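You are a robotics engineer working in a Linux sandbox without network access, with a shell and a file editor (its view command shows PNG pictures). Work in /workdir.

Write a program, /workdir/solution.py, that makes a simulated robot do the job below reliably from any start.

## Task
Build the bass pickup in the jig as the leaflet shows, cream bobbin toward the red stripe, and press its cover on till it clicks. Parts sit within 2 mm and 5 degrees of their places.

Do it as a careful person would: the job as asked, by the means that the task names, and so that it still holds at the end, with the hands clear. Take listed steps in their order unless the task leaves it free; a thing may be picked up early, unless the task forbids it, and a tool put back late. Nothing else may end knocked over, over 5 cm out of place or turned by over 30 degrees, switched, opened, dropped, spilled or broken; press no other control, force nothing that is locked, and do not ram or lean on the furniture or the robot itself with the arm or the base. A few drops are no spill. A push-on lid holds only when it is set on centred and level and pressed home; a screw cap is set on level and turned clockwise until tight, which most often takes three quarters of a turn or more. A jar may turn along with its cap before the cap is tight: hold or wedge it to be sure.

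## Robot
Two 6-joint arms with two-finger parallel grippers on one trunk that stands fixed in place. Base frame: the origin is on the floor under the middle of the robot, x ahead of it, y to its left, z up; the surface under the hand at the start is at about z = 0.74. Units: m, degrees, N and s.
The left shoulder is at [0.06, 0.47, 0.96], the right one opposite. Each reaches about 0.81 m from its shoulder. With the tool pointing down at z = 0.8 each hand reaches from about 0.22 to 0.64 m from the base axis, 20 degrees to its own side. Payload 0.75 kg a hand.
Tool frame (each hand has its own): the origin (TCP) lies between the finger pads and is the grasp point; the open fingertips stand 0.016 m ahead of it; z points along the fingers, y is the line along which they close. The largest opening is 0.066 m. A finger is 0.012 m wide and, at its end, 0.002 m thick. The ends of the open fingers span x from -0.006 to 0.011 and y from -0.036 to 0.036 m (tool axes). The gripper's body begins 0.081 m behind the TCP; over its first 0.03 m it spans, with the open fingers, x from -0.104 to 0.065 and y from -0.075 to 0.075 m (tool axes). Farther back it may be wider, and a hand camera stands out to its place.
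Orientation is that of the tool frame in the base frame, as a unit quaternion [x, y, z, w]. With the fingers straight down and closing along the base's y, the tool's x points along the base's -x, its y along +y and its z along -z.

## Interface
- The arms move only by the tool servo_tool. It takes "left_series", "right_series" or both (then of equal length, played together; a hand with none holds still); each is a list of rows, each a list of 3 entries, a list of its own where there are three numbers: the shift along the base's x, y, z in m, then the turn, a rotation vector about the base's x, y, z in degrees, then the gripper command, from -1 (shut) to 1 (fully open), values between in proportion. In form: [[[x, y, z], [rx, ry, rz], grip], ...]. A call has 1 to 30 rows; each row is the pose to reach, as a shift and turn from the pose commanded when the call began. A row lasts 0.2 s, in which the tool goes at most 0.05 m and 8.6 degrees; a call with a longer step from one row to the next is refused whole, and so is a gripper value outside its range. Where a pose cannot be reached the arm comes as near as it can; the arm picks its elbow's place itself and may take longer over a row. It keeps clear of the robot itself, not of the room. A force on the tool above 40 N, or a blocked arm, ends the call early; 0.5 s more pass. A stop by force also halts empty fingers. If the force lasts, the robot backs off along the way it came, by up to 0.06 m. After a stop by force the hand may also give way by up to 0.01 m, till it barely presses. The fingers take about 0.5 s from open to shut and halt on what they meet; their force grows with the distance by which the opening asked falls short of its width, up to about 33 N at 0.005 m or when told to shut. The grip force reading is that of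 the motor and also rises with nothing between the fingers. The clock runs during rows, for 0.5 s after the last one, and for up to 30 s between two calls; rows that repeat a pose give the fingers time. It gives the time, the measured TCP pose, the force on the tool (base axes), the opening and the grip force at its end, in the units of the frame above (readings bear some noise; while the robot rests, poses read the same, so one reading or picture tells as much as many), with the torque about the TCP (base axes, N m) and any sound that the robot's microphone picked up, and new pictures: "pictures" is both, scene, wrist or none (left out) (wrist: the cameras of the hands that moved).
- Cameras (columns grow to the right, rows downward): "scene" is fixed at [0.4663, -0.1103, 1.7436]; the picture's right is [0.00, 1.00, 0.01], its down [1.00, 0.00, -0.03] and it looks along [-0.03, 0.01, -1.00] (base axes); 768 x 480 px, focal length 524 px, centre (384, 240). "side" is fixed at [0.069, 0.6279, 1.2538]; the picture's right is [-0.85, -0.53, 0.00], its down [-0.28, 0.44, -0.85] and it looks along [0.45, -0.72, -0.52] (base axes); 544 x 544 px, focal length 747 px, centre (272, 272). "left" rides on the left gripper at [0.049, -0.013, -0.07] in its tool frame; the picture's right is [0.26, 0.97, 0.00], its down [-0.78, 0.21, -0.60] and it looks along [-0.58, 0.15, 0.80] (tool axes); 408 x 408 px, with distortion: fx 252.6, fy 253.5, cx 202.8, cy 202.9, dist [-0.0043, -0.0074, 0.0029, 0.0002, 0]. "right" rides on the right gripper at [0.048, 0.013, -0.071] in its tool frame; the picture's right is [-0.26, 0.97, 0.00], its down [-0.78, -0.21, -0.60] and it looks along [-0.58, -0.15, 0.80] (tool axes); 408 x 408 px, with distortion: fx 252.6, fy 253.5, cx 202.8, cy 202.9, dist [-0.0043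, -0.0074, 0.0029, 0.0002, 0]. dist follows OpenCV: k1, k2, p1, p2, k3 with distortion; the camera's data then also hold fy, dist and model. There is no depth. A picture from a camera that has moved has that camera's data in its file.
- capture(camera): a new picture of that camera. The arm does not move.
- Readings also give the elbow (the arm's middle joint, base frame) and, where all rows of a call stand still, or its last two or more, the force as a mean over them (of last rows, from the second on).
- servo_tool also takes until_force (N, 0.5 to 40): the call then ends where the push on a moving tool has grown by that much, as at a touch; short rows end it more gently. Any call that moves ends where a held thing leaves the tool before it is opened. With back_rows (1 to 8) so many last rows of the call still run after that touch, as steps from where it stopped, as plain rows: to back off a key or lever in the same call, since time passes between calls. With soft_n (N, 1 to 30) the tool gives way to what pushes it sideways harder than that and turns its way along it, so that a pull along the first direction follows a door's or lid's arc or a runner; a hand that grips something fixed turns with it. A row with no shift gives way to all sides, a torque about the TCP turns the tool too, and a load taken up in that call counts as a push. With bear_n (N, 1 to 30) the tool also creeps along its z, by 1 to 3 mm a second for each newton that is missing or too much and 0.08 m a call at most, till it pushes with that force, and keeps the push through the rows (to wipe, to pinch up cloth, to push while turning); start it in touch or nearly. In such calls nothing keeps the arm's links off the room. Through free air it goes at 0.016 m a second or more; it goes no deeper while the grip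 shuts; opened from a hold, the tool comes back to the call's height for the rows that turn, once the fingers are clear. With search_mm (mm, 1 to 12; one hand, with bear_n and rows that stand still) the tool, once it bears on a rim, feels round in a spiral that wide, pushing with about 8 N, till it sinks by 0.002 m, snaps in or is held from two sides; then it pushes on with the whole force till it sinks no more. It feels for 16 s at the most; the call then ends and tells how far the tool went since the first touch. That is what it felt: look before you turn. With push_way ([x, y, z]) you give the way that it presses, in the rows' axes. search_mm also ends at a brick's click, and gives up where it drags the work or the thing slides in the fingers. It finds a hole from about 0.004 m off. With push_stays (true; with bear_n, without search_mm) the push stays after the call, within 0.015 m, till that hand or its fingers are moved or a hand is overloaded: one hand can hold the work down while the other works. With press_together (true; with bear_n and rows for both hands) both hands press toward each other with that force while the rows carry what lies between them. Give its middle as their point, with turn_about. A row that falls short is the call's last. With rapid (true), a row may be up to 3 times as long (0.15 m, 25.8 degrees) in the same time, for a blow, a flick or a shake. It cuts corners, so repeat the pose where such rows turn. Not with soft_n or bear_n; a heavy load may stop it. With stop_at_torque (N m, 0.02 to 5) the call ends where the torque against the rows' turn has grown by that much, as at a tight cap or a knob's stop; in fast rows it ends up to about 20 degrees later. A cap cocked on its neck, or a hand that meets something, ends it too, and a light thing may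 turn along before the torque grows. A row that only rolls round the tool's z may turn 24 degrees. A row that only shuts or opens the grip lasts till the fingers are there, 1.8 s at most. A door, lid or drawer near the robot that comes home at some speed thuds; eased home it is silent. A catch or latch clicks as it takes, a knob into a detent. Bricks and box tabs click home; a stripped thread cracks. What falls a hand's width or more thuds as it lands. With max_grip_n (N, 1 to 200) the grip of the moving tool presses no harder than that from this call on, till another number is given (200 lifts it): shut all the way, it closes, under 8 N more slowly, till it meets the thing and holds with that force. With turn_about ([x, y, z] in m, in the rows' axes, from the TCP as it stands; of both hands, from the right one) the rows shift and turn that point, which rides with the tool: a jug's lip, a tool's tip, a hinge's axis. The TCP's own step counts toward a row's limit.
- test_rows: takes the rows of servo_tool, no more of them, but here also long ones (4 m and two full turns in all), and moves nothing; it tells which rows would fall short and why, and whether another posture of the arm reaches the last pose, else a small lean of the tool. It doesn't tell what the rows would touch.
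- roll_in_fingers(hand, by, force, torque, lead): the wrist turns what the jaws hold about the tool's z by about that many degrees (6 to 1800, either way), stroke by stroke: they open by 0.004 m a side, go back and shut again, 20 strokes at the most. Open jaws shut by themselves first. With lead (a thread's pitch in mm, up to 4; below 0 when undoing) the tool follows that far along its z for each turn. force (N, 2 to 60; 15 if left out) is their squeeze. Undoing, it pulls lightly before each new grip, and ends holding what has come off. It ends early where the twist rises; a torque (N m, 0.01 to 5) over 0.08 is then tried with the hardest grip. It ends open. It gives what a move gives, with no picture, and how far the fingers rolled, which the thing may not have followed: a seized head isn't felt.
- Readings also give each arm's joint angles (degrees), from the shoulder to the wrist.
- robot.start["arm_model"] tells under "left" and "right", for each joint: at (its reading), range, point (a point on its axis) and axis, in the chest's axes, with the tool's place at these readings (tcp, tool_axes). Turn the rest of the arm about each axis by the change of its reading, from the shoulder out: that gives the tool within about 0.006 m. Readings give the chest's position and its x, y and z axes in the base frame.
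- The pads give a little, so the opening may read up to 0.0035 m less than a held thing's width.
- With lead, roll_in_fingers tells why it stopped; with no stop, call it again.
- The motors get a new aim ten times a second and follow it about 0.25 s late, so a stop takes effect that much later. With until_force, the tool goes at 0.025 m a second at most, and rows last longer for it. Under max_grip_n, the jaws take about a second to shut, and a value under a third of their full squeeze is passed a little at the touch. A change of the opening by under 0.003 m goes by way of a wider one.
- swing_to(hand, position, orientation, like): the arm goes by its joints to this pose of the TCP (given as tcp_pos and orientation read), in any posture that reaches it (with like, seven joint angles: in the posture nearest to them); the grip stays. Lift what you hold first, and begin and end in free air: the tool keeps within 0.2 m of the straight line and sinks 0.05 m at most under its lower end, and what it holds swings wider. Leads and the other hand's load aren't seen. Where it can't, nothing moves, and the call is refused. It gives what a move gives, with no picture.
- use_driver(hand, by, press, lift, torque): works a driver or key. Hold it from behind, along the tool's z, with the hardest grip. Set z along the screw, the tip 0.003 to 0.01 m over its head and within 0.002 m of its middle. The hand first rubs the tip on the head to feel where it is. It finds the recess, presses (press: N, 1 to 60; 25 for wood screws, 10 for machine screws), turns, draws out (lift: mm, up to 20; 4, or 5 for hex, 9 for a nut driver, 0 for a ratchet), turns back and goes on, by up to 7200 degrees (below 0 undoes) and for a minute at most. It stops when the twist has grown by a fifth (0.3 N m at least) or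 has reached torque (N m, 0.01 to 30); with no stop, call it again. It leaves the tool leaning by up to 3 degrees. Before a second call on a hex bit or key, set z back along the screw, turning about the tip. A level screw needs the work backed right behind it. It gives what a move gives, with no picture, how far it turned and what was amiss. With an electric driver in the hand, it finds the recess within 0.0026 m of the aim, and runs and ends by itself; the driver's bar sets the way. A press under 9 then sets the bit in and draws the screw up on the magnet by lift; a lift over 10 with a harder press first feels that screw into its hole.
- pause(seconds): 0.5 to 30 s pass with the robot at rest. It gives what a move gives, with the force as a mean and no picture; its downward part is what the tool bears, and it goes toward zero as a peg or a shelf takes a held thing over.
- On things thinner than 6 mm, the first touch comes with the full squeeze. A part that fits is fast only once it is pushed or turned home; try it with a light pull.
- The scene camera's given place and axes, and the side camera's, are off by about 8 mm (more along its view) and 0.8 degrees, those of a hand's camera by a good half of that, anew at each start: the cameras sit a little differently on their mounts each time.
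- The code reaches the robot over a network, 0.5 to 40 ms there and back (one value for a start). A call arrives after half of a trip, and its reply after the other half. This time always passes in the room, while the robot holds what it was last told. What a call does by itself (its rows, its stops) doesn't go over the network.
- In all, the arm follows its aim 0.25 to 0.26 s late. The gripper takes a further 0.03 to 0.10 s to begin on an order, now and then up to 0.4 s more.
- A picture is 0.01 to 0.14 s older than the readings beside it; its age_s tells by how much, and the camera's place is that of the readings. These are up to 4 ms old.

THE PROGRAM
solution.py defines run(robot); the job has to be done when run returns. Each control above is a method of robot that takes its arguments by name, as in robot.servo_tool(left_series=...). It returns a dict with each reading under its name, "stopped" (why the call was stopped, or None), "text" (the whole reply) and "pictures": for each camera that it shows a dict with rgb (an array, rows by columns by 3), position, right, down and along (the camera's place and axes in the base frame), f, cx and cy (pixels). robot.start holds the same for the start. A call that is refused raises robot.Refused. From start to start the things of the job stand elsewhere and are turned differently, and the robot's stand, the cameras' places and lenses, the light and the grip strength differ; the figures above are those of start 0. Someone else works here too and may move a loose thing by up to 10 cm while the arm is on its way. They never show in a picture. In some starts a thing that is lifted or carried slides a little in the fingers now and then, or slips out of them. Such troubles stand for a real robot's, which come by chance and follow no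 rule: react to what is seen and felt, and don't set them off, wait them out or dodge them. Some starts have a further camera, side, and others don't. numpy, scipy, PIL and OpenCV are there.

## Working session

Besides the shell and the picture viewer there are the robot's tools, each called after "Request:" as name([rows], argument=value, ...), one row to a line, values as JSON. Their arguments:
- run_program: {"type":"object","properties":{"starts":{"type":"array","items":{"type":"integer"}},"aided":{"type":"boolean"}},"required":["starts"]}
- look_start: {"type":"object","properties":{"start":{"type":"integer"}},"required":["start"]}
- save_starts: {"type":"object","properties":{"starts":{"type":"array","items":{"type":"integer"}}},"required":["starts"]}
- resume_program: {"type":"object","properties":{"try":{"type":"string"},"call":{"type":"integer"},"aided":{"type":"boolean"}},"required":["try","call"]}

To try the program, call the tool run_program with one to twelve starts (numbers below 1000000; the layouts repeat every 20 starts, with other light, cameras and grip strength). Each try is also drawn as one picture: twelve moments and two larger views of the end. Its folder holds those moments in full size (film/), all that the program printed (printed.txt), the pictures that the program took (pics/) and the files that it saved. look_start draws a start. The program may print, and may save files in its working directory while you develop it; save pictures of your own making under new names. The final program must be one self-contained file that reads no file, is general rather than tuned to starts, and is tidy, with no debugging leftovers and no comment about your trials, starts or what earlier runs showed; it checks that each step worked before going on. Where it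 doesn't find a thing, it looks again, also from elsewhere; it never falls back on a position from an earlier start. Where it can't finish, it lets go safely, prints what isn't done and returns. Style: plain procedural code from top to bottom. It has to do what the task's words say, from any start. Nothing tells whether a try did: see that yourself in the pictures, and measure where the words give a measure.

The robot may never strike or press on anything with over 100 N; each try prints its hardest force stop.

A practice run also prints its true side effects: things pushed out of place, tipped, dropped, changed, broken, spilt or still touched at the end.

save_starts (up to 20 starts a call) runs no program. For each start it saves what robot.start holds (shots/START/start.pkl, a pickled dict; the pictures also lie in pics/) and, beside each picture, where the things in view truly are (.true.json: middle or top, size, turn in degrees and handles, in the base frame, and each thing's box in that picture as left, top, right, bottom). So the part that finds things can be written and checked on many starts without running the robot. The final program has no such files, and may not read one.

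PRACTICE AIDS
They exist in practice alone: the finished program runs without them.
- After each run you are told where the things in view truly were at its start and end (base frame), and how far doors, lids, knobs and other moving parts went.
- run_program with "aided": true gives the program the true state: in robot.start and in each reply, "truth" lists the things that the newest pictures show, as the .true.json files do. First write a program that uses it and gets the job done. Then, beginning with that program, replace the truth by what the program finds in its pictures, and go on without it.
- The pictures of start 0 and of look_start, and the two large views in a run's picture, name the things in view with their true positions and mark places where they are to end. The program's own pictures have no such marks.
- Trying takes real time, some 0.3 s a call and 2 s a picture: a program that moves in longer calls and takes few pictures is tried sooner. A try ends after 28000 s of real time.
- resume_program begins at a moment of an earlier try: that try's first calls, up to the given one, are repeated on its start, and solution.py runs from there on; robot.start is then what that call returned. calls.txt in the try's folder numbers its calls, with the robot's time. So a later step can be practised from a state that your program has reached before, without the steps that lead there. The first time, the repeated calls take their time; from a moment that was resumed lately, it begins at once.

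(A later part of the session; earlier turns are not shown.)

```bash
cd /workdir && wc -l src/*.py && cat src/a_geom.py src/b_arm.py src/c_shapes.py
```

```text
   71 src/a_geom.py
   40 src/b_arm.py
  157 src/c_shapes.py
  141 src/d_vision.py
  138 src/e_survey.py
  240 src/f_motion.py
  230 src/g_look.py
  129 src/h_plan.py
  285 src/i_handle.py
  146 src/j_main.py
 1577 total
"""Builds the bass pickup in its jig and presses the cover on.

The hand cameras find the things and measure them, by fitting edge models. The same models calibrate
the arms, whose readings are off by some degrees. Lengths are in mm and angles in degrees, except at
the robot's interface. A pose is a 4 x 4 matrix; a thing's origin is the middle of its underside.
"""
from types import SimpleNamespace

import cv2
import numpy as np
from scipy.optimize import least_squares, linprog
from scipy.spatial.transform import Rotation

inv = np.linalg.inv
norm = np.linalg.norm


# ---------------------------------------------------------------- poses

def shift(x=0.0, y=0.0, z=0.0):
    M = np.eye(4)
    M[:3, 3] = x, y, z
    return M


def spin(axis, angle):
    """Turn about the x (0), y (1) or z (2) axis."""
    M = np.eye(4)
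    a, b = (axis + 1) % 3, (axis + 2) % 3
    M[a, a] = M[b, b] = np.cos(np.radians(angle))
    M[b, a] = np.sin(np.radians(angle))
    M[a, b] = -M[b, a]
    return M


def flat(x, y, z, yaw=0.0):
    return shift(x, y, z) @ spin(2, yaw)


def yaw_of(M):
    return np.degrees(np.arctan2(M[1, 0], M[0, 0]))


def tilt_of(M):
    return np.degrees(np.arccos(np.clip(M[2, 2], -1, 1)))


def from_six(six):
    M = shift(*six[:3])
    M[:3, :3] = cv2.Rodrigues(np.radians(np.asarray(six[3:6], float)))[0]
    return M


def to_six(M):
    return np.r_[M[:3, 3], Rotation.from_matrix(M[:3, :3]).as_rotvec(degrees=True)]


def gap(goal, now):
    """Shift and turn, in base axes, that lead from one pose to another."""
    return np.r_[goal[:3, 3] - now[:3, 3], to_six(goal @ inv(now))[3:]]


def moved(M, six):
    """The pose shifted, and turned about its own origin, in base axes."""
    return shift(*M[:3, 3]) @ from_six(six) @ shift(*-M[:3, 3]) @ M


def apply(M, points):
    return np.asarray(points) @ M[:3, :3].T + M[:3, 3]


# ---------------------------------------------------------------- the arms' geometry

SIDE = {"right": 1, "left": -1}
UPPER_ARM, ELBOW_BEND, FOREARM, HAND = 305.85, 11.227, 300.0, 199.7
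JOINT_AXES = (2, 1, 1, 2, 1, 2)
LINKS = (shift(), shift(59.55, 0, 300), shift(z=FOREARM), shift(), shift(), shift(z=HAND))
JOINT_LOW = np.array([-170, -100, 27, -170, 12, -171])
JOINT_HIGH = np.array([170, 67, 170, 170, 122, 171])


def shoulder(hand):
    return np.array([60.0, -470.0 * SIDE[hand], 960.0])


def mirrored(hand, joints):
    return np.multiply(joints, (SIDE[hand], 1, 1, SIDE[hand], 1, SIDE[hand]))


def link_frames(hand, joints):
    """The frame after each joint and, last, the tool's. Joints turn the same way in both arms."""
    frames, M = [], shift(*shoulder(hand))
    for axis, angle, link in zip(JOINT_AXES, joints, LINKS):
        frames.append(M @ spin(axis, angle))
        M = frames[-1] @ link
    return frames + [M]


def joints_for(hand, tool):
    """Joint angles for a tool pose; beyond reach the elbow comes out straight."""
    wrist = tool[:3, 3] - HAND * tool[:3, 2] - shoulder(hand)
    span = min(norm(wrist), UPPER_ARM + FOREARM - 1e-6)
    heading = np.degrees(np.arctan2(wrist[1], wrist[0]))
    bend = np.degrees(np.arccos((span ** 2 - UPPER_ARM ** 2 - FOREARM ** 2) / (2 * UPPER_ARM * FOREARM)))
    lean = np.degrees(np.arccos(wrist[2] / norm(wrist))
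                      - np.arccos((span ** 2 + UPPER_ARM ** 2 - FOREARM ** 2) / (2 * UPPER_ARM * span)))
    M = spin(1, -lean - bend) @ spin(2, -heading) @ tool
    rolls = np.degrees([np.arctan2(M[1, 2], M[0, 2]), np.arctan2(M[2, 1], -M[2, 0])])
    return np.array([heading, lean - ELBOW_BEND, bend + ELBOW_BEND, rolls[0], tilt_of(M), rolls[1]])


# ---------------------------------------------------------------- what the things look like

TABLE = 740.0
JIG_TOP = 18.0
RAIL_TOP = 14.0
POLE_PITCH = 16.85
HOLDER_PITCH = 32.0

# An edge sample holds its place, its direction (inside to the left), its tone (weights of red, green
# and blue by which the inside exceeds the outside), the slopes of view at which it shows, and how
# far rounding and gleam may displace it.
ALWAYS, FACING, AVERTED = (-np.inf, np.inf), (0, np.inf), (-np.inf, 0)
LIGHT, DARK, RED, WHITE, GREEN = (0, 1, 0), (-0.3, -0.7, 0), (0.7, -1, 0), (-0.3, 0, 1), (-1, 0.8, 0)
SILVER, GOLD, ANY_TONE = (-1, 0, 1.05), (-0.7, 1.5, -0.7), (0, 0, 0)


def line(start, end, tone, when=ALWAYS, pitch=3.0, trim=1.0):
    way = np.subtract(end, start)
    length = norm(way)
    steps = np.linspace(trim, length - trim, max(2, int(length / pitch)))[:, None]
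    return np.c_[start + steps * way / length, np.tile([*way / length, *tone, *when, 0.1], (len(steps), 1))]


def oblong(x, y, z, length, width, tone, when=ALWAYS, pitch=3.0, trim=1.0):
    """Four lines: the -x end, the -y side, the +x end and the +y side."""
    corners = [(x + a * length / 2, y + b * width / 2, z) for a, b in ((-1, -1), (1, -1), (1, 1), (-1, 1))]
    return [line(corners[i - 1], corners[i], tone, when, pitch, trim) for i in range(4)]


def arc(x, y, z, diameter, tone, count=12, start=0, end=360, when=ALWAYS):
    a = np.radians(start + (np.arange(count) + 0.5) / count * (end - start))
    return np.c_[x + np.cos(a) * diameter / 2, y + np.sin(a) * diameter / 2, z + 0 * a,
                 -np.sin(a), np.cos(a), 0 * a, np.tile([*tone, *when, 0.1], (count, 1))]


def block_edges(x, y, low, high, length, width, tone, pitch=3.0, trim=1.0):
    """The outline of a block against what lies under it."""
    return (oblong(x, y, high, length, width, tone, AVERTED, pitch, trim)
            + oblong(x, y, low, length, width, tone, FACING, pitch, trim))


def jig_edges():
    edges = oblong(0, 0, 17, 168.3, 88.7, LIGHT, pitch=5, trim=4)[:3]
    edges += oblong(0, 40.05, JIG_TOP, 99.9, 9, RED, trim=2)[:3]
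    edges += [line((x, 44.35, 17), (x - 34, 44.35, 17), LIGHT, pitch=5, trim=4) for x in (84, -50)]
    for end in (-1, 1):
        edges += block_edges(55.2 * end, 0, JIG_TOP, 21.8, 5.25, 39.7, WHITE, trim=1.8)
        for y in (-28.7, 28.7):
            edges += block_edges(39.9 * end, y, JIG_TOP, 21.8, 19.8, 5.3, WHITE, trim=1.8)
    return edges


def holder_edges():
    holes = [arc(HOLDER_PITCH * i, y, 12, 10.6, DARK, 10) for i in range(-2, 3) for y in (-18, 18)]
    return oblong(0, 0, 12, 166, 72, LIGHT, pitch=5, trim=3) + holes


def rack_edges():
    return oblong(0, 0, 6, 180, 80, LIGHT) + oblong(0, 30, 14, 180, 8, LIGHT) + oblong(0, -30, 14, 180, 8, LIGHT)


def plate_edges():
    edges = oblong(0, 0, 0, 102.1, 49.15, GREEN, FACING) + oblong(0, 0, 1.8, 102.1, 49.15, GREEN, AVERTED)[1::2]
    edges += oblong(0, 0, 1.8, 102.1, 49.15, GREEN, (-0.33, 0))[::2] + oblong(0, 0, 7.9, 97.2, 44, GREEN, (-9, -0.45))[::2]
    comb = [(39.8, 20.7), (44.5, 20.7), (44.5, 15.9), (39.8, 15.9), (39.8, 6.33), (44.5, 6.33)]
    comb += [(x, -y) for x, y in comb[::-1]]
    for end in (-1, 1):
        corners = [(end * x, end * y, 7.9) for x, y in comb]
        edges += [line(a, b, LIGHT, pitch=2.5, trim=1.3) for a, b in zip(corners, corners[1:])]
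    return edges


def bobbin_edges(width, tone, hole_tone):
    edges = oblong(0, 0, 12.5, 95, width, tone, trim=6)
    edges += [arc(POLE_PITCH * i, 0, 12.5, 9.95, hole_tone) for i in range(-2, 3)]
    edges += [arc(x, 0, 12.5, 3.5, hole_tone, 6) for x in (-43.1, 43.1)]
    for i, (a, b) in enumerate(((1, 1), (-1, 1), (-1, -1), (1, -1))):
        edges.append(arc(41.5 * a, b * (width / 2 - 6), 12.5, 12, tone, 4, 90 * i, 90 * i + 90))
    return edges


def strip_edges(length, width, height, tone):
    """A side that faces the camera may be lit or shaded, so its lower edge is the less sure."""
    edges = (block_edges(0, 0, 0, height, length, width, tone, 2)[1::2]
             + block_edges(0, 0, 0, height, length, width, tone, width / 5.5)[::2])
    for side in edges[2:4]:
        side[:, 11] = 0.6
    return edges


def cover_edges():
    return oblong(0, 0, 20, 101.5, 48.5, (-0.5, 0, 1)) + oblong(0, 0, 20, 92.5, 39.7, (0.3, 0, -1))


def make_shape(size, edges, patches, solids=None, grip_height=0.0, is_round=False):
    """Patches are (colour, x, y, length, width, rim) as seen from above; solids are (x, y, length, width, height)."""
    edges = np.vstack(edges)
    edges[:, 11] += 0.4 * is_round
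    return SimpleNamespace(size=np.array(size, float), edges=edges, patches=patches, round=is_round,
                           solids=solids or [(0, 0, *size)], grip_height=grip_height)


SHAPES = {
    "jig": make_shape((170, 90, JIG_TOP), jig_edges(), [("wood", 0, 0, 168, 88, 0), ("red", 0, 41, 100, 9, 0)],
                      [(0, 0, 170, 90, JIG_TOP), (-55, 0, 5, 40, 21.8), (55, 0, 5, 40, 21.8)]
                      + [(x, y, 20, 5, 21.8) for x in (-40, 40) for y in (-28.7, 28.7)]),
    "holder": make_shape((166, 72, 12), holder_edges(), [("wood", 0, 0, 166, 72, 0)]),
    "rack": make_shape((180, 80, 10), rack_edges(), [("wood", 0, 0, 178, 78, 0)],
                       [(0, 0, 180, 80, 6), (0, 30, 180, 8, 14), (0, -30, 180, 8, 14)]),
    "base plate": make_shape((102, 49, 7.9), plate_edges(), [("green", 0, 0, 102, 49, 0)],
                             [(0, 0, 102, 49, 1.8), (-46.6, 0, 4.2, 44, 7.9), (46.6, 0, 4.2, 44, 7.9)]
                             + [(x, y, 8.8, 9.6, 7.9) for x in (-44.2, 44.2) for y in (-11.1, 11.1)]),
    "ferrite bar": make_shape((88, 12, 6), strip_edges(87.5, 11.7, 6, (-0.3, -0.8, 0.9)), [("grey", 0, 0, 88, 12, 0)]),
    "spacer": make_shape((88, 3.8, 6), strip_edges(87.3, 3.15, 6, WHITE), [("white", 0, 0, 88, 4, 0)]),
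    "cream bobbin": make_shape((96, 21.5, 12.5), bobbin_edges(21.3, (0, 0.7, 0.3), DARK),
                               [("cream", 0, 0, 94, 21, 0)], grip_height=9.0),
    "black bobbin": make_shape((96, 21.5, 12.5), bobbin_edges(21.45, (-1, -0.1, 0.9), (0.5, -0.5, -1)),
                               [("grey", 0, 0, 94, 21, 0)], grip_height=9.0),
    "cover": make_shape((102, 49, 20), cover_edges(), [("metal", 0, 0, 102, 49, 5)], grip_height=9.0),
    "silver pole": make_shape((9.4, 9.4, 23), [arc(0, 0, 23.1, 8.7, SILVER, 30)], [], grip_height=13.0,
                              is_round=True),
    "gold pole": make_shape((9.4, 9.4, 23), [arc(0, 0, 23.1, 8.7, GOLD, 30)], [], grip_height=13.0,
                            is_round=True),
    "lying silver pole": make_shape((23.5, 9.5, 9.5), oblong(0, 0, 6, 23.5, 8.5, (-0.7, 0.5, 0.5), pitch=1.5), [], grip_height=0.3),
    "lying gold pole": make_shape((23.5, 9.5, 9.5), oblong(0, 0, 6, 23.5, 9.0, (0, 0.7, -0.7), pitch=1.5), [], grip_height=0.3),
}
POLE_RINGS = make_shape((9.5, 9.5, 23.5), [arc(0, 0, 23.5, 7.7, ANY_TONE, 30), arc(0, 0, 22.7, 9.4, ANY_TONE, 18)], [])

# Against the other parts, other edges stand out than against the table.
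SHAPES_IN_JIG = {
    **SHAPES, "silver pole": POLE_RINGS, "gold pole": POLE_RINGS,
    "ferrite bar": make_shape((88, 12, 6), oblong(0, 0, 6, 87.5, 11.3, (0.8, -1.3, 1), pitch=2), []),
    "black bobbin": make_shape((96, 21.5, 12.5), bobbin_edges(21.45, ANY_TONE, (0.5, -0.5, -1)), []),
}


def finger_shape(opening):
    edges = []
    for side in (1, -1):
        outline = [(x, side * (opening / 2 + y), z) for x, y, z in (
            (15.7, 17.5, -20), (8.45, 2, 15.9), (8.45, 0.05, 15.9), (-1.4, 0.05, 15.9), (-18.2, 4.73, -30))][::side]
        edges += [line(a, b, DARK, pitch=2, trim=0.7) for a, b in zip(outline, outline[1:])]
    return make_shape((0, 0, 0), edges, [])


def finger_hulls(opening):
    """Corners, in the tool's frame, of the four convex bodies that make up the fingers."""
    blade = [(8.5, 0, 16), (8.5, 2, 16), (-1.4, 0, 16), (-1.4, 2, 16), (21, 6, -45), (21, 28.5, -45),
             (-36, 9.5, -78), (-36, 42, -78)]
    root = [(x, y, z) for x, z in ((24, -43), (31.5, -50), (35, -64), (-20, -64)) for y in (6.5, 36)]
    return [(np.array(body) + (0, opening / 2, 0)) * (1, side, 1) for body in (blade, root) for side in (1, -1)]


def box_corners(x, y, length, width, height):
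    return np.array([(x + a * length, y + b * width, z) for a in (-0.5, 0.5) for b in (-0.5, 0.5) for z in (0, height)])
```

```bash
cd /workdir && cat src/d_vision.py src/e_survey.py
```

```text
# ---------------------------------------------------------------- fitting edge models to pictures

def make_view(picture):
    """A picture made ready for measuring. Edges are measured in linear light, where blur doesn't shift them."""
    rgb = np.asarray(picture["rgb"], np.float32)
    image, light = (cv2.GaussianBlur(layer, (0, 0), 0.7) for layer in (rgb, 255 * (rgb / 255) ** 2.2))
    return SimpleNamespace(lens=picture, image=image, light=light, hidden=np.zeros(rgb.shape[:2], np.uint8))


def pixels(view, points):
    """Where points, given in the camera's frame, show in the picture."""
    lens = view.lens
    depth = np.maximum(points[..., 2], 1.0)
    x, y = points[..., 0] / depth, points[..., 1] / depth
    if lens.get("dist") is not None:
        k1, k2, p1, p2, k3 = lens["dist"]
        r = np.minimum(x * x + y * y, 3)
        s = 1 + r * (k1 + r * (k2 + r * k3))
        x, y = (x * s + 2 * p1 * x * y + p2 * (r + 2 * x * x),
                y * s + p1 * (r + 2 * y * y) + 2 * p2 * x * y)
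    return np.stack([lens["f"] * x + lens["cx"], lens.get("fy", lens["f"]) * y + lens["cy"]], -1) - 0.5


def sample(image, uv):
    grid = uv.astype(np.float32)
    return cv2.remap(image, grid, None, cv2.INTER_LINEAR, borderMode=cv2.BORDER_REPLICATE)


def in_sight(view, uv):
    rows, columns = view.hidden.shape
    u, v = np.rint(uv[..., 0]).astype(int), np.rint(uv[..., 1]).astype(int)
    inside = (u > 3) & (u < columns - 4) & (v > 3) & (v < rows - 4)
    return inside & (view.hidden[v * inside, u * inside] == 0)


def behind(view, hulls, margin=4):
    """The view with all hidden that these convex bodies (corners in the camera's frame) cover."""
    hidden = view.hidden.copy()
    for corners in hulls:
        outline = cv2.convexHull(np.rint(np.clip(pixels(view, corners), -9000, 9000)).astype(np.int32))
        cv2.fillConvexPoly(hidden, outline, 1)
        cv2.polylines(hidden, [outline], True, 1, 2 * margin)
    return SimpleNamespace(**{**vars(view), "hidden": hidden})


def showing_edges(shape, M):
    """The edge samples of a shape that show, at pose M in the camera's frame."""
    edges = shape.edges
    ray = inv(M)[:3, 3] - edges[:, :3]
    slope = (ray[:, 0] * edges[:, 4] - ray[:, 1] * edges[:, 3]) / np.maximum(ray[:, 2], 1)
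    return edges[(slope >= edges[:, 9]) & (slope < edges[:, 10])]


def edge_pixels(view, edges, M):
    """The samples' places in the picture and their outward normals."""
    uv = pixels(view, apply(M, edges[:, :3]))
    along = pixels(view, apply(M, edges[:, :3] + 0.1 * edges[:, 3:6])) - uv
    return uv, np.c_[-along[:, 1], along[:, 0]] / (norm(along, axis=1)[:, None] + 1e-9)


def seek_edges(view, edges, M, reach):
    """Looks across each sample for a step of its tone: where, which way, whether seen, how strong."""
    uv, normal = edge_pixels(view, edges, M)
    steps = np.arange(-reach - 1, reach + 1.01, 0.5)
    across = uv[:, None] + steps[None, :, None] * normal[:, None]
    along = np.c_[-normal[:, 1], normal[:, 0]][:, None]
    profile = sum(sample(view.light, across + k * along) for k in (-1.5, -0.5, 0.5, 1.5)) / 4
    level = cv2.blur(profile, (13, 1), borderType=cv2.BORDER_REPLICATE)[:, 1:-1] + 6
    each, offset = np.arange(len(uv)), np.zeros(len(uv))
    for window in (reach, 1.0):
        change, tone = (profile[:, :-2] - profile[:, 2:]) / level, edges[:, None, 6:9]
        fall = np.where(tone.any(2), (change * tone).sum(2), 0.4 * norm(change, axis=2))
        before, at, after = fall[:, :-2], fall[:, 1:-1], fall[:, 2:]
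        peaks = at * (at >= before) * (at > after)
        best = each, np.argmax(peaks * np.exp(-0.5 * ((steps[2:-2] - offset[:, None]) / window) ** 2), 1)
        offset = steps[2:-2][best[1]] + 0.25 * (before - after)[best] / np.minimum((before - 2 * at + after)[best], -1e-9)
        level = np.broadcast_to(level, profile[:, 2:].shape)[each, best[1] + 1][:, None]
    seen = in_sight(view, uv)
    return uv + offset[:, None] * normal, normal, seen, peaks[best] * seen


def pixel_slopes(view, points, normal, M):
    """How far the points move along their normals for each small shift and turn of the shape."""
    motions = [np.tile(axis, (len(points), 1)) for axis in np.eye(3)]
    motions += [np.radians(np.cross(axis, points)) for axis in np.eye(3)]
    change = pixels(view, apply(M, points + 0.01 * np.array(motions))) - pixels(view, apply(M, points))
    return (change * normal).sum(2).T / 0.01


def fit(view, shape, guess, doubt, reaches=(6, 4, 2.5, 2.5), start=(0,) * 6):
    """Fits a shape's pose in the camera's frame. Doubt is how far off the guess may be, in its own axes.

    A seventh unknown takes up the pixels by which bright things seem to swell.
    """
    prior, values = np.diag(1 / np.square([*doubt, 0.5])), np.r_[start, 0.0]
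    result = SimpleNamespace(pose=guess @ from_six(values))
    for reach in reaches:
        edges = showing_edges(shape, result.pose)
        spots, normal, seen, strength = seek_edges(view, edges, result.pose, reach)
        found = strength > 0.045
        edges, spots, normal = edges[found], spots[found], normal[found]
        swell = np.sign(edges[:, 6:9].sum(1))
        slopes = np.c_[pixel_slopes(view, edges[:, :3], normal, result.pose), swell]
        noise = 0.5 + edges[:, 11] * view.lens["f"] / norm(guess[:3, 3])
        for spread in (reach, reach / 2, reach / 4, reach / 6, reach / 6):
            miss = ((spots - pixels(view, apply(result.pose, edges[:, :3]))) * normal).sum(1) - swell * values[6]
            weighted = slopes.T / (1 + (miss / np.maximum(spread, noise)) ** 2) ** 2 / noise ** 2
            weight = weighted @ slopes + prior
            values = values + np.linalg.solve(weight, weighted @ miss - prior @ values)
            result.pose = guess @ from_six(values)
    met = strength[found][abs(miss) < noise + 0.2]
    result.seen, result.found, result.off, result.spread = seen.sum(), len(met), values[:6], inv(weight)[:6, :6]
    result.share, result.merit = len(met) / (result.seen + 3), np.tanh(met / 0.15).sum() / (result.seen + 3)
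    result.swell = values[6]  #DBG
    return result


def merit(match):
    return match.merit


def sweep(view, shape, guess, radius, yaws=(0,)):
    """The pose, in the plane of the guess and within the radius, at which the edges match best."""
    blurred = cv2.GaussianBlur(np.log(view.image + 25), (0, 0), 1.3)
    usable = np.pad(1 - view.hidden[1:-1, 1:-1], 1)[..., None]
    rise_u, rise_v = (cv2.Sobel(blurred, -1, a, 1 - a) / 8 * usable for a in (1, 0))
    ticks = np.linspace(-radius, radius, 2 * min(int(radius * view.lens["f"] / norm(guess[:3, 3]) / 2), 30) + 3)
    offsets = np.array([(x, y, 0) for x in ticks for y in ticks])
    best, best_score = guess, -np.inf
    for yaw in yaws:
        M = guess @ spin(2, yaw)
        edges = showing_edges(shape, M)
        normal = edge_pixels(view, edges, M)[1]
        uv = pixels(view, apply(M, offsets[:, None] + edges[:, :3]))
        rise = ((sample(rise_u, uv) * normal[:, :1] + sample(rise_v, uv) * normal[:, 1:]) * edges[:, 6:9]).sum(2)
        score = np.tanh(-rise / 0.05).mean(1)
        if score.max() > best_score:
            best, best_score = M @ shift(*offsets[score.argmax()]), score.max()
    return best


# ---------------------------------------------------------------- finding things anywhere on the table

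MAP_STEP = 2.0
MAP = np.stack(np.meshgrid(np.arange(230, 750, MAP_STEP), np.arange(-580, 540, MAP_STEP), indexing="ij"), -1)

# Ranges of (brightness, green over red, blue over green), as logarithms against the table's colour.
COLOURS = {
    "table": ((-0.9, -0.07, -0.09), (0.25, 0.08, 0.09)),
    "wood": ((0.15, -0.03, -0.3), (0.8, 0.16, -0.06)),
    "red": ((-1.2, -2.0, -0.3), (0.4, -0.5, 0.6)),
    "green": ((-1.2, 0.55, -0.3), (0.1, 1.2, 0.1)),
    "grey": ((-1.6, 0.14, 0.1), (-0.1, 0.4, 0.45)),
    "white": ((0.3, 0.12, 0.06), (1.4, 0.4, 0.4)),
    "cream": ((0.5, 0.15, -0.08), (1.3, 0.35, 0.12)),
    "metal": ((0.15, 0.12, 0.1), (1.5, 0.45, 0.45)),
    "paper": ((0.2, 0.08, -0.05), (1.5, 0.45, 0.45)),
}


def top_view(views, height):
    """The views blended into a map from above, true at this height over the table, and what of it is in sight."""
    total, weights = np.zeros((*MAP.shape[:2], 3)), np.zeros(MAP.shape[:2])
    for view in views:
        aside = norm(MAP - view.pose[:2, 3], axis=2) / (view.pose[2, 3] - TABLE)
        uv = np.zeros(MAP.shape)
        uv[aside < 1.3] = pixels(view, apply(inv(view.pose), np.insert(MAP[aside < 1.3], 2, TABLE + height, 1)))
        seen = in_sight(view, uv)
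        logs = np.log(sample(view.image, uv) + 10)
        brown = seen & (abs(logs[..., 0] - logs[..., 1] - 0.3) < 0.15) & (MAP[..., 0] > 280)
        if brown.sum() > 300:
            weight = seen * np.exp(-(aside / 0.55) ** 2)
            total += (logs - np.median(logs[brown], 0)) * weight[..., None]
            weights += weight
    logs = total / (weights[..., None] + 1e-9)
    return np.dstack([logs.mean(2), logs[..., 1] - logs[..., 0], logs[..., 2] - logs[..., 1]]), weights > 0


def colour_map(top, colour):
    (low, high), (tones, seen) = COLOURS[colour], top
    beyond = np.maximum(np.maximum(low - tones, tones - high), 0) / (0.2, 0.07, 0.07)
    return (np.clip(1 - norm(beyond, axis=2), 0, 1) * seen).astype(np.float32)


def outside(points, M, x, y, length, width):
    """How far points of the plane lie outside a rectangle; negative within it."""
    local = (points - M[:2, 3]) @ spin(2, yaw_of(M))[:2, :2] - (x, y)
    return np.maximum(abs(local[..., 0]) - length / 2, abs(local[..., 1]) - width / 2)


def peaks_of(scores, count, spacing):
    scores, found = scores.copy(), []
    for _ in range(count):
        index = np.unravel_index(scores.argmax(), scores.shape)
        found.append((index, scores[index]))
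        scores[norm(MAP - MAP[index], axis=2) < spacing] = -9
    return found


def patch_scores(shade, yaws, x, y, length, width, rim):
    """For each yaw and place: how far the shade fills a rectangle, or its rim, and not what is around it."""
    ticks = np.arange(-int(length * 0.3 + y / 2) - 6, int(length * 0.3 + y / 2) + 7) * MAP_STEP
    grid, scores = np.stack(np.meshgrid(ticks, ticks, indexing="ij"), -1), []
    for yaw in yaws:
        depth = outside(grid, spin(2, yaw), x, y, length, width)
        depth = np.maximum(depth, -rim - depth) if rim else depth
        within, around = depth < 0, (depth > 2.5) & (depth < 9)
        scores.append(cv2.filter2D(shade, -1, (within / within.sum() - 1.5 * around / around.sum()).astype(np.float32)))
    return np.array(scores)


def confirm(views, shape, pose):
    """The share of a shape's edges that the clearest views show near a pose, and the pose set right by them."""
    def clearness(view):
        M = inv(view.pose) @ pose
        return in_sight(view, pixels(view, apply(M, shape.edges[:, :3]))).mean() ** 2 / norm(M[:3, 3])

    shares = []
    for view in sorted(views, key=clearness, reverse=True)[:3]:
        doubt = (1, 1, 0.1, 0.1, 0.1, 0.5) if shares else (3, 3, 0.1, 0.1, 0.1, 4)
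        match = fit(view, shape, inv(view.pose) @ pose, doubt, (4, 3, 2))
        if not shares or match.seen > len(shape.edges) / 4:
            pose = pose if shares else view.pose @ match.pose
            shares.append(match.share)
    return np.mean(shares), pose


def spot_parts(views, kind, floor, free):
    """The best places for a kind of thing, by its colours and edges, at this height in the free part of the map."""
    shape, spotted = SHAPES[kind], []
    yaws = np.arange(0, 360, 6) if kind == "jig" else np.arange(0, 180, 3 if kind == "spacer" else 5)
    top = top_view(views, floor + shape.size[2])
    scores = np.mean([patch_scores(colour_map(top, colour), yaws, *patch) for colour, *patch in shape.patches], 0)
    for index, score in peaks_of(scores.max(0) * free, 3, 22):
        if score > 0.15:
            share, pose = confirm(views, shape, flat(*MAP[index], TABLE + floor, yaws[scores[:, index[0], index[1]].argmax()]))
            spotted.append(SimpleNamespace(kind=kind, shape=shape, pose=pose, state="loose", score=(score + share) / 2))
    return spotted


def spot_poles(views, kind, floor, free):
    """The best places for standing and lying poles of a metal, by their gleam and edges, in the free part of the map."""
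    spotted = []
    for shape, yaws in ((SHAPES[kind], [0]), (SHAPES["lying " + kind], np.arange(0, 180, 15))):
        tones, seen = top = top_view(views, floor + shape.size[2] - 1)
        bare = (np.maximum(colour_map(top, "table"), floor > 0) * free)[..., None]
        tones = tones - cv2.blur(tones * bare, (21, 21)) / (cv2.blur(bare, (21, 21))[..., None] + 0.01)
        gleam = tones[..., 0] + np.clip(tones[..., 1], -1, 0.2) + np.clip(-0.7 * tones[..., 2], 0, 0.4)
        shade = (np.clip(gleam / 0.3, 0, 1) * np.where(free, 1, 0.15) * seen).astype(np.float32)
        scores = patch_scores(shade, yaws, 0, 0, shape.size[0] - 3, 6, 0)
        for index, score in peaks_of(scores.max(0) * free, 18, 11):
            if score > 0 and (cv2.blur(tones, (5, 5))[index][2] < 0) == (kind == "gold pole"):
                share, pose = confirm(views, shape, flat(*MAP[index], TABLE + floor, yaws[scores[:, index[0], index[1]].argmax()]))
                spotted.append(SimpleNamespace(kind=kind, shape=shape, pose=pose, state="loose", score=(score + share) / 2))
    return spotted


def longest_run(row):
    """Where, in y, the longest run of set cells in a row of the map begins and ends."""
    bounds = np.flatnonzero(np.diff(np.r_[0, row, 0])).reshape(-1, 2)
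    return MAP[0, 0, 1] + MAP_STEP * max(bounds, key=np.ptp, default=np.zeros(2))


def spot_surroundings(views):
    """Finds the table's front and sides, the standing leaflet's foot (x, both ends' y) and where parts can lie."""
    top = top_view(views, 0)
    x, y = MAP[..., 0], MAP[..., 1]
    table = colour_map(top, "table") > 0.7
    cell.sides = longest_run((table & (x > 330) & (x < 590)).sum(0) > 12)
    cell.front = x[np.argmax(table.sum(1) > 0.7 * table.sum(1).max()), 0]
    paper = cv2.blur(colour_map(top, "paper"), (7, 1)) > 0.4
    rows = [row for row in range(len(x)) if x[row, 0] > 540 and np.ptp(longest_run(paper[row])) > 250]
    cell.leaflet = (x[rows[0], 0] - 3, *longest_run(paper[rows[0]:rows[0] + 8].any(0))) if rows else (x.max(), *cell.sides)
    foot, low, high = cell.leaflet
    flare = 0.4 * np.maximum(x - foot, 0)
    under_leaflet = (x > foot - 6) & (y > low - flare) & (y < high + flare)
    cell.ground = (x > cell.front) & (y > cell.sides[0] + 6) & (y < 500) & ~under_leaflet
```

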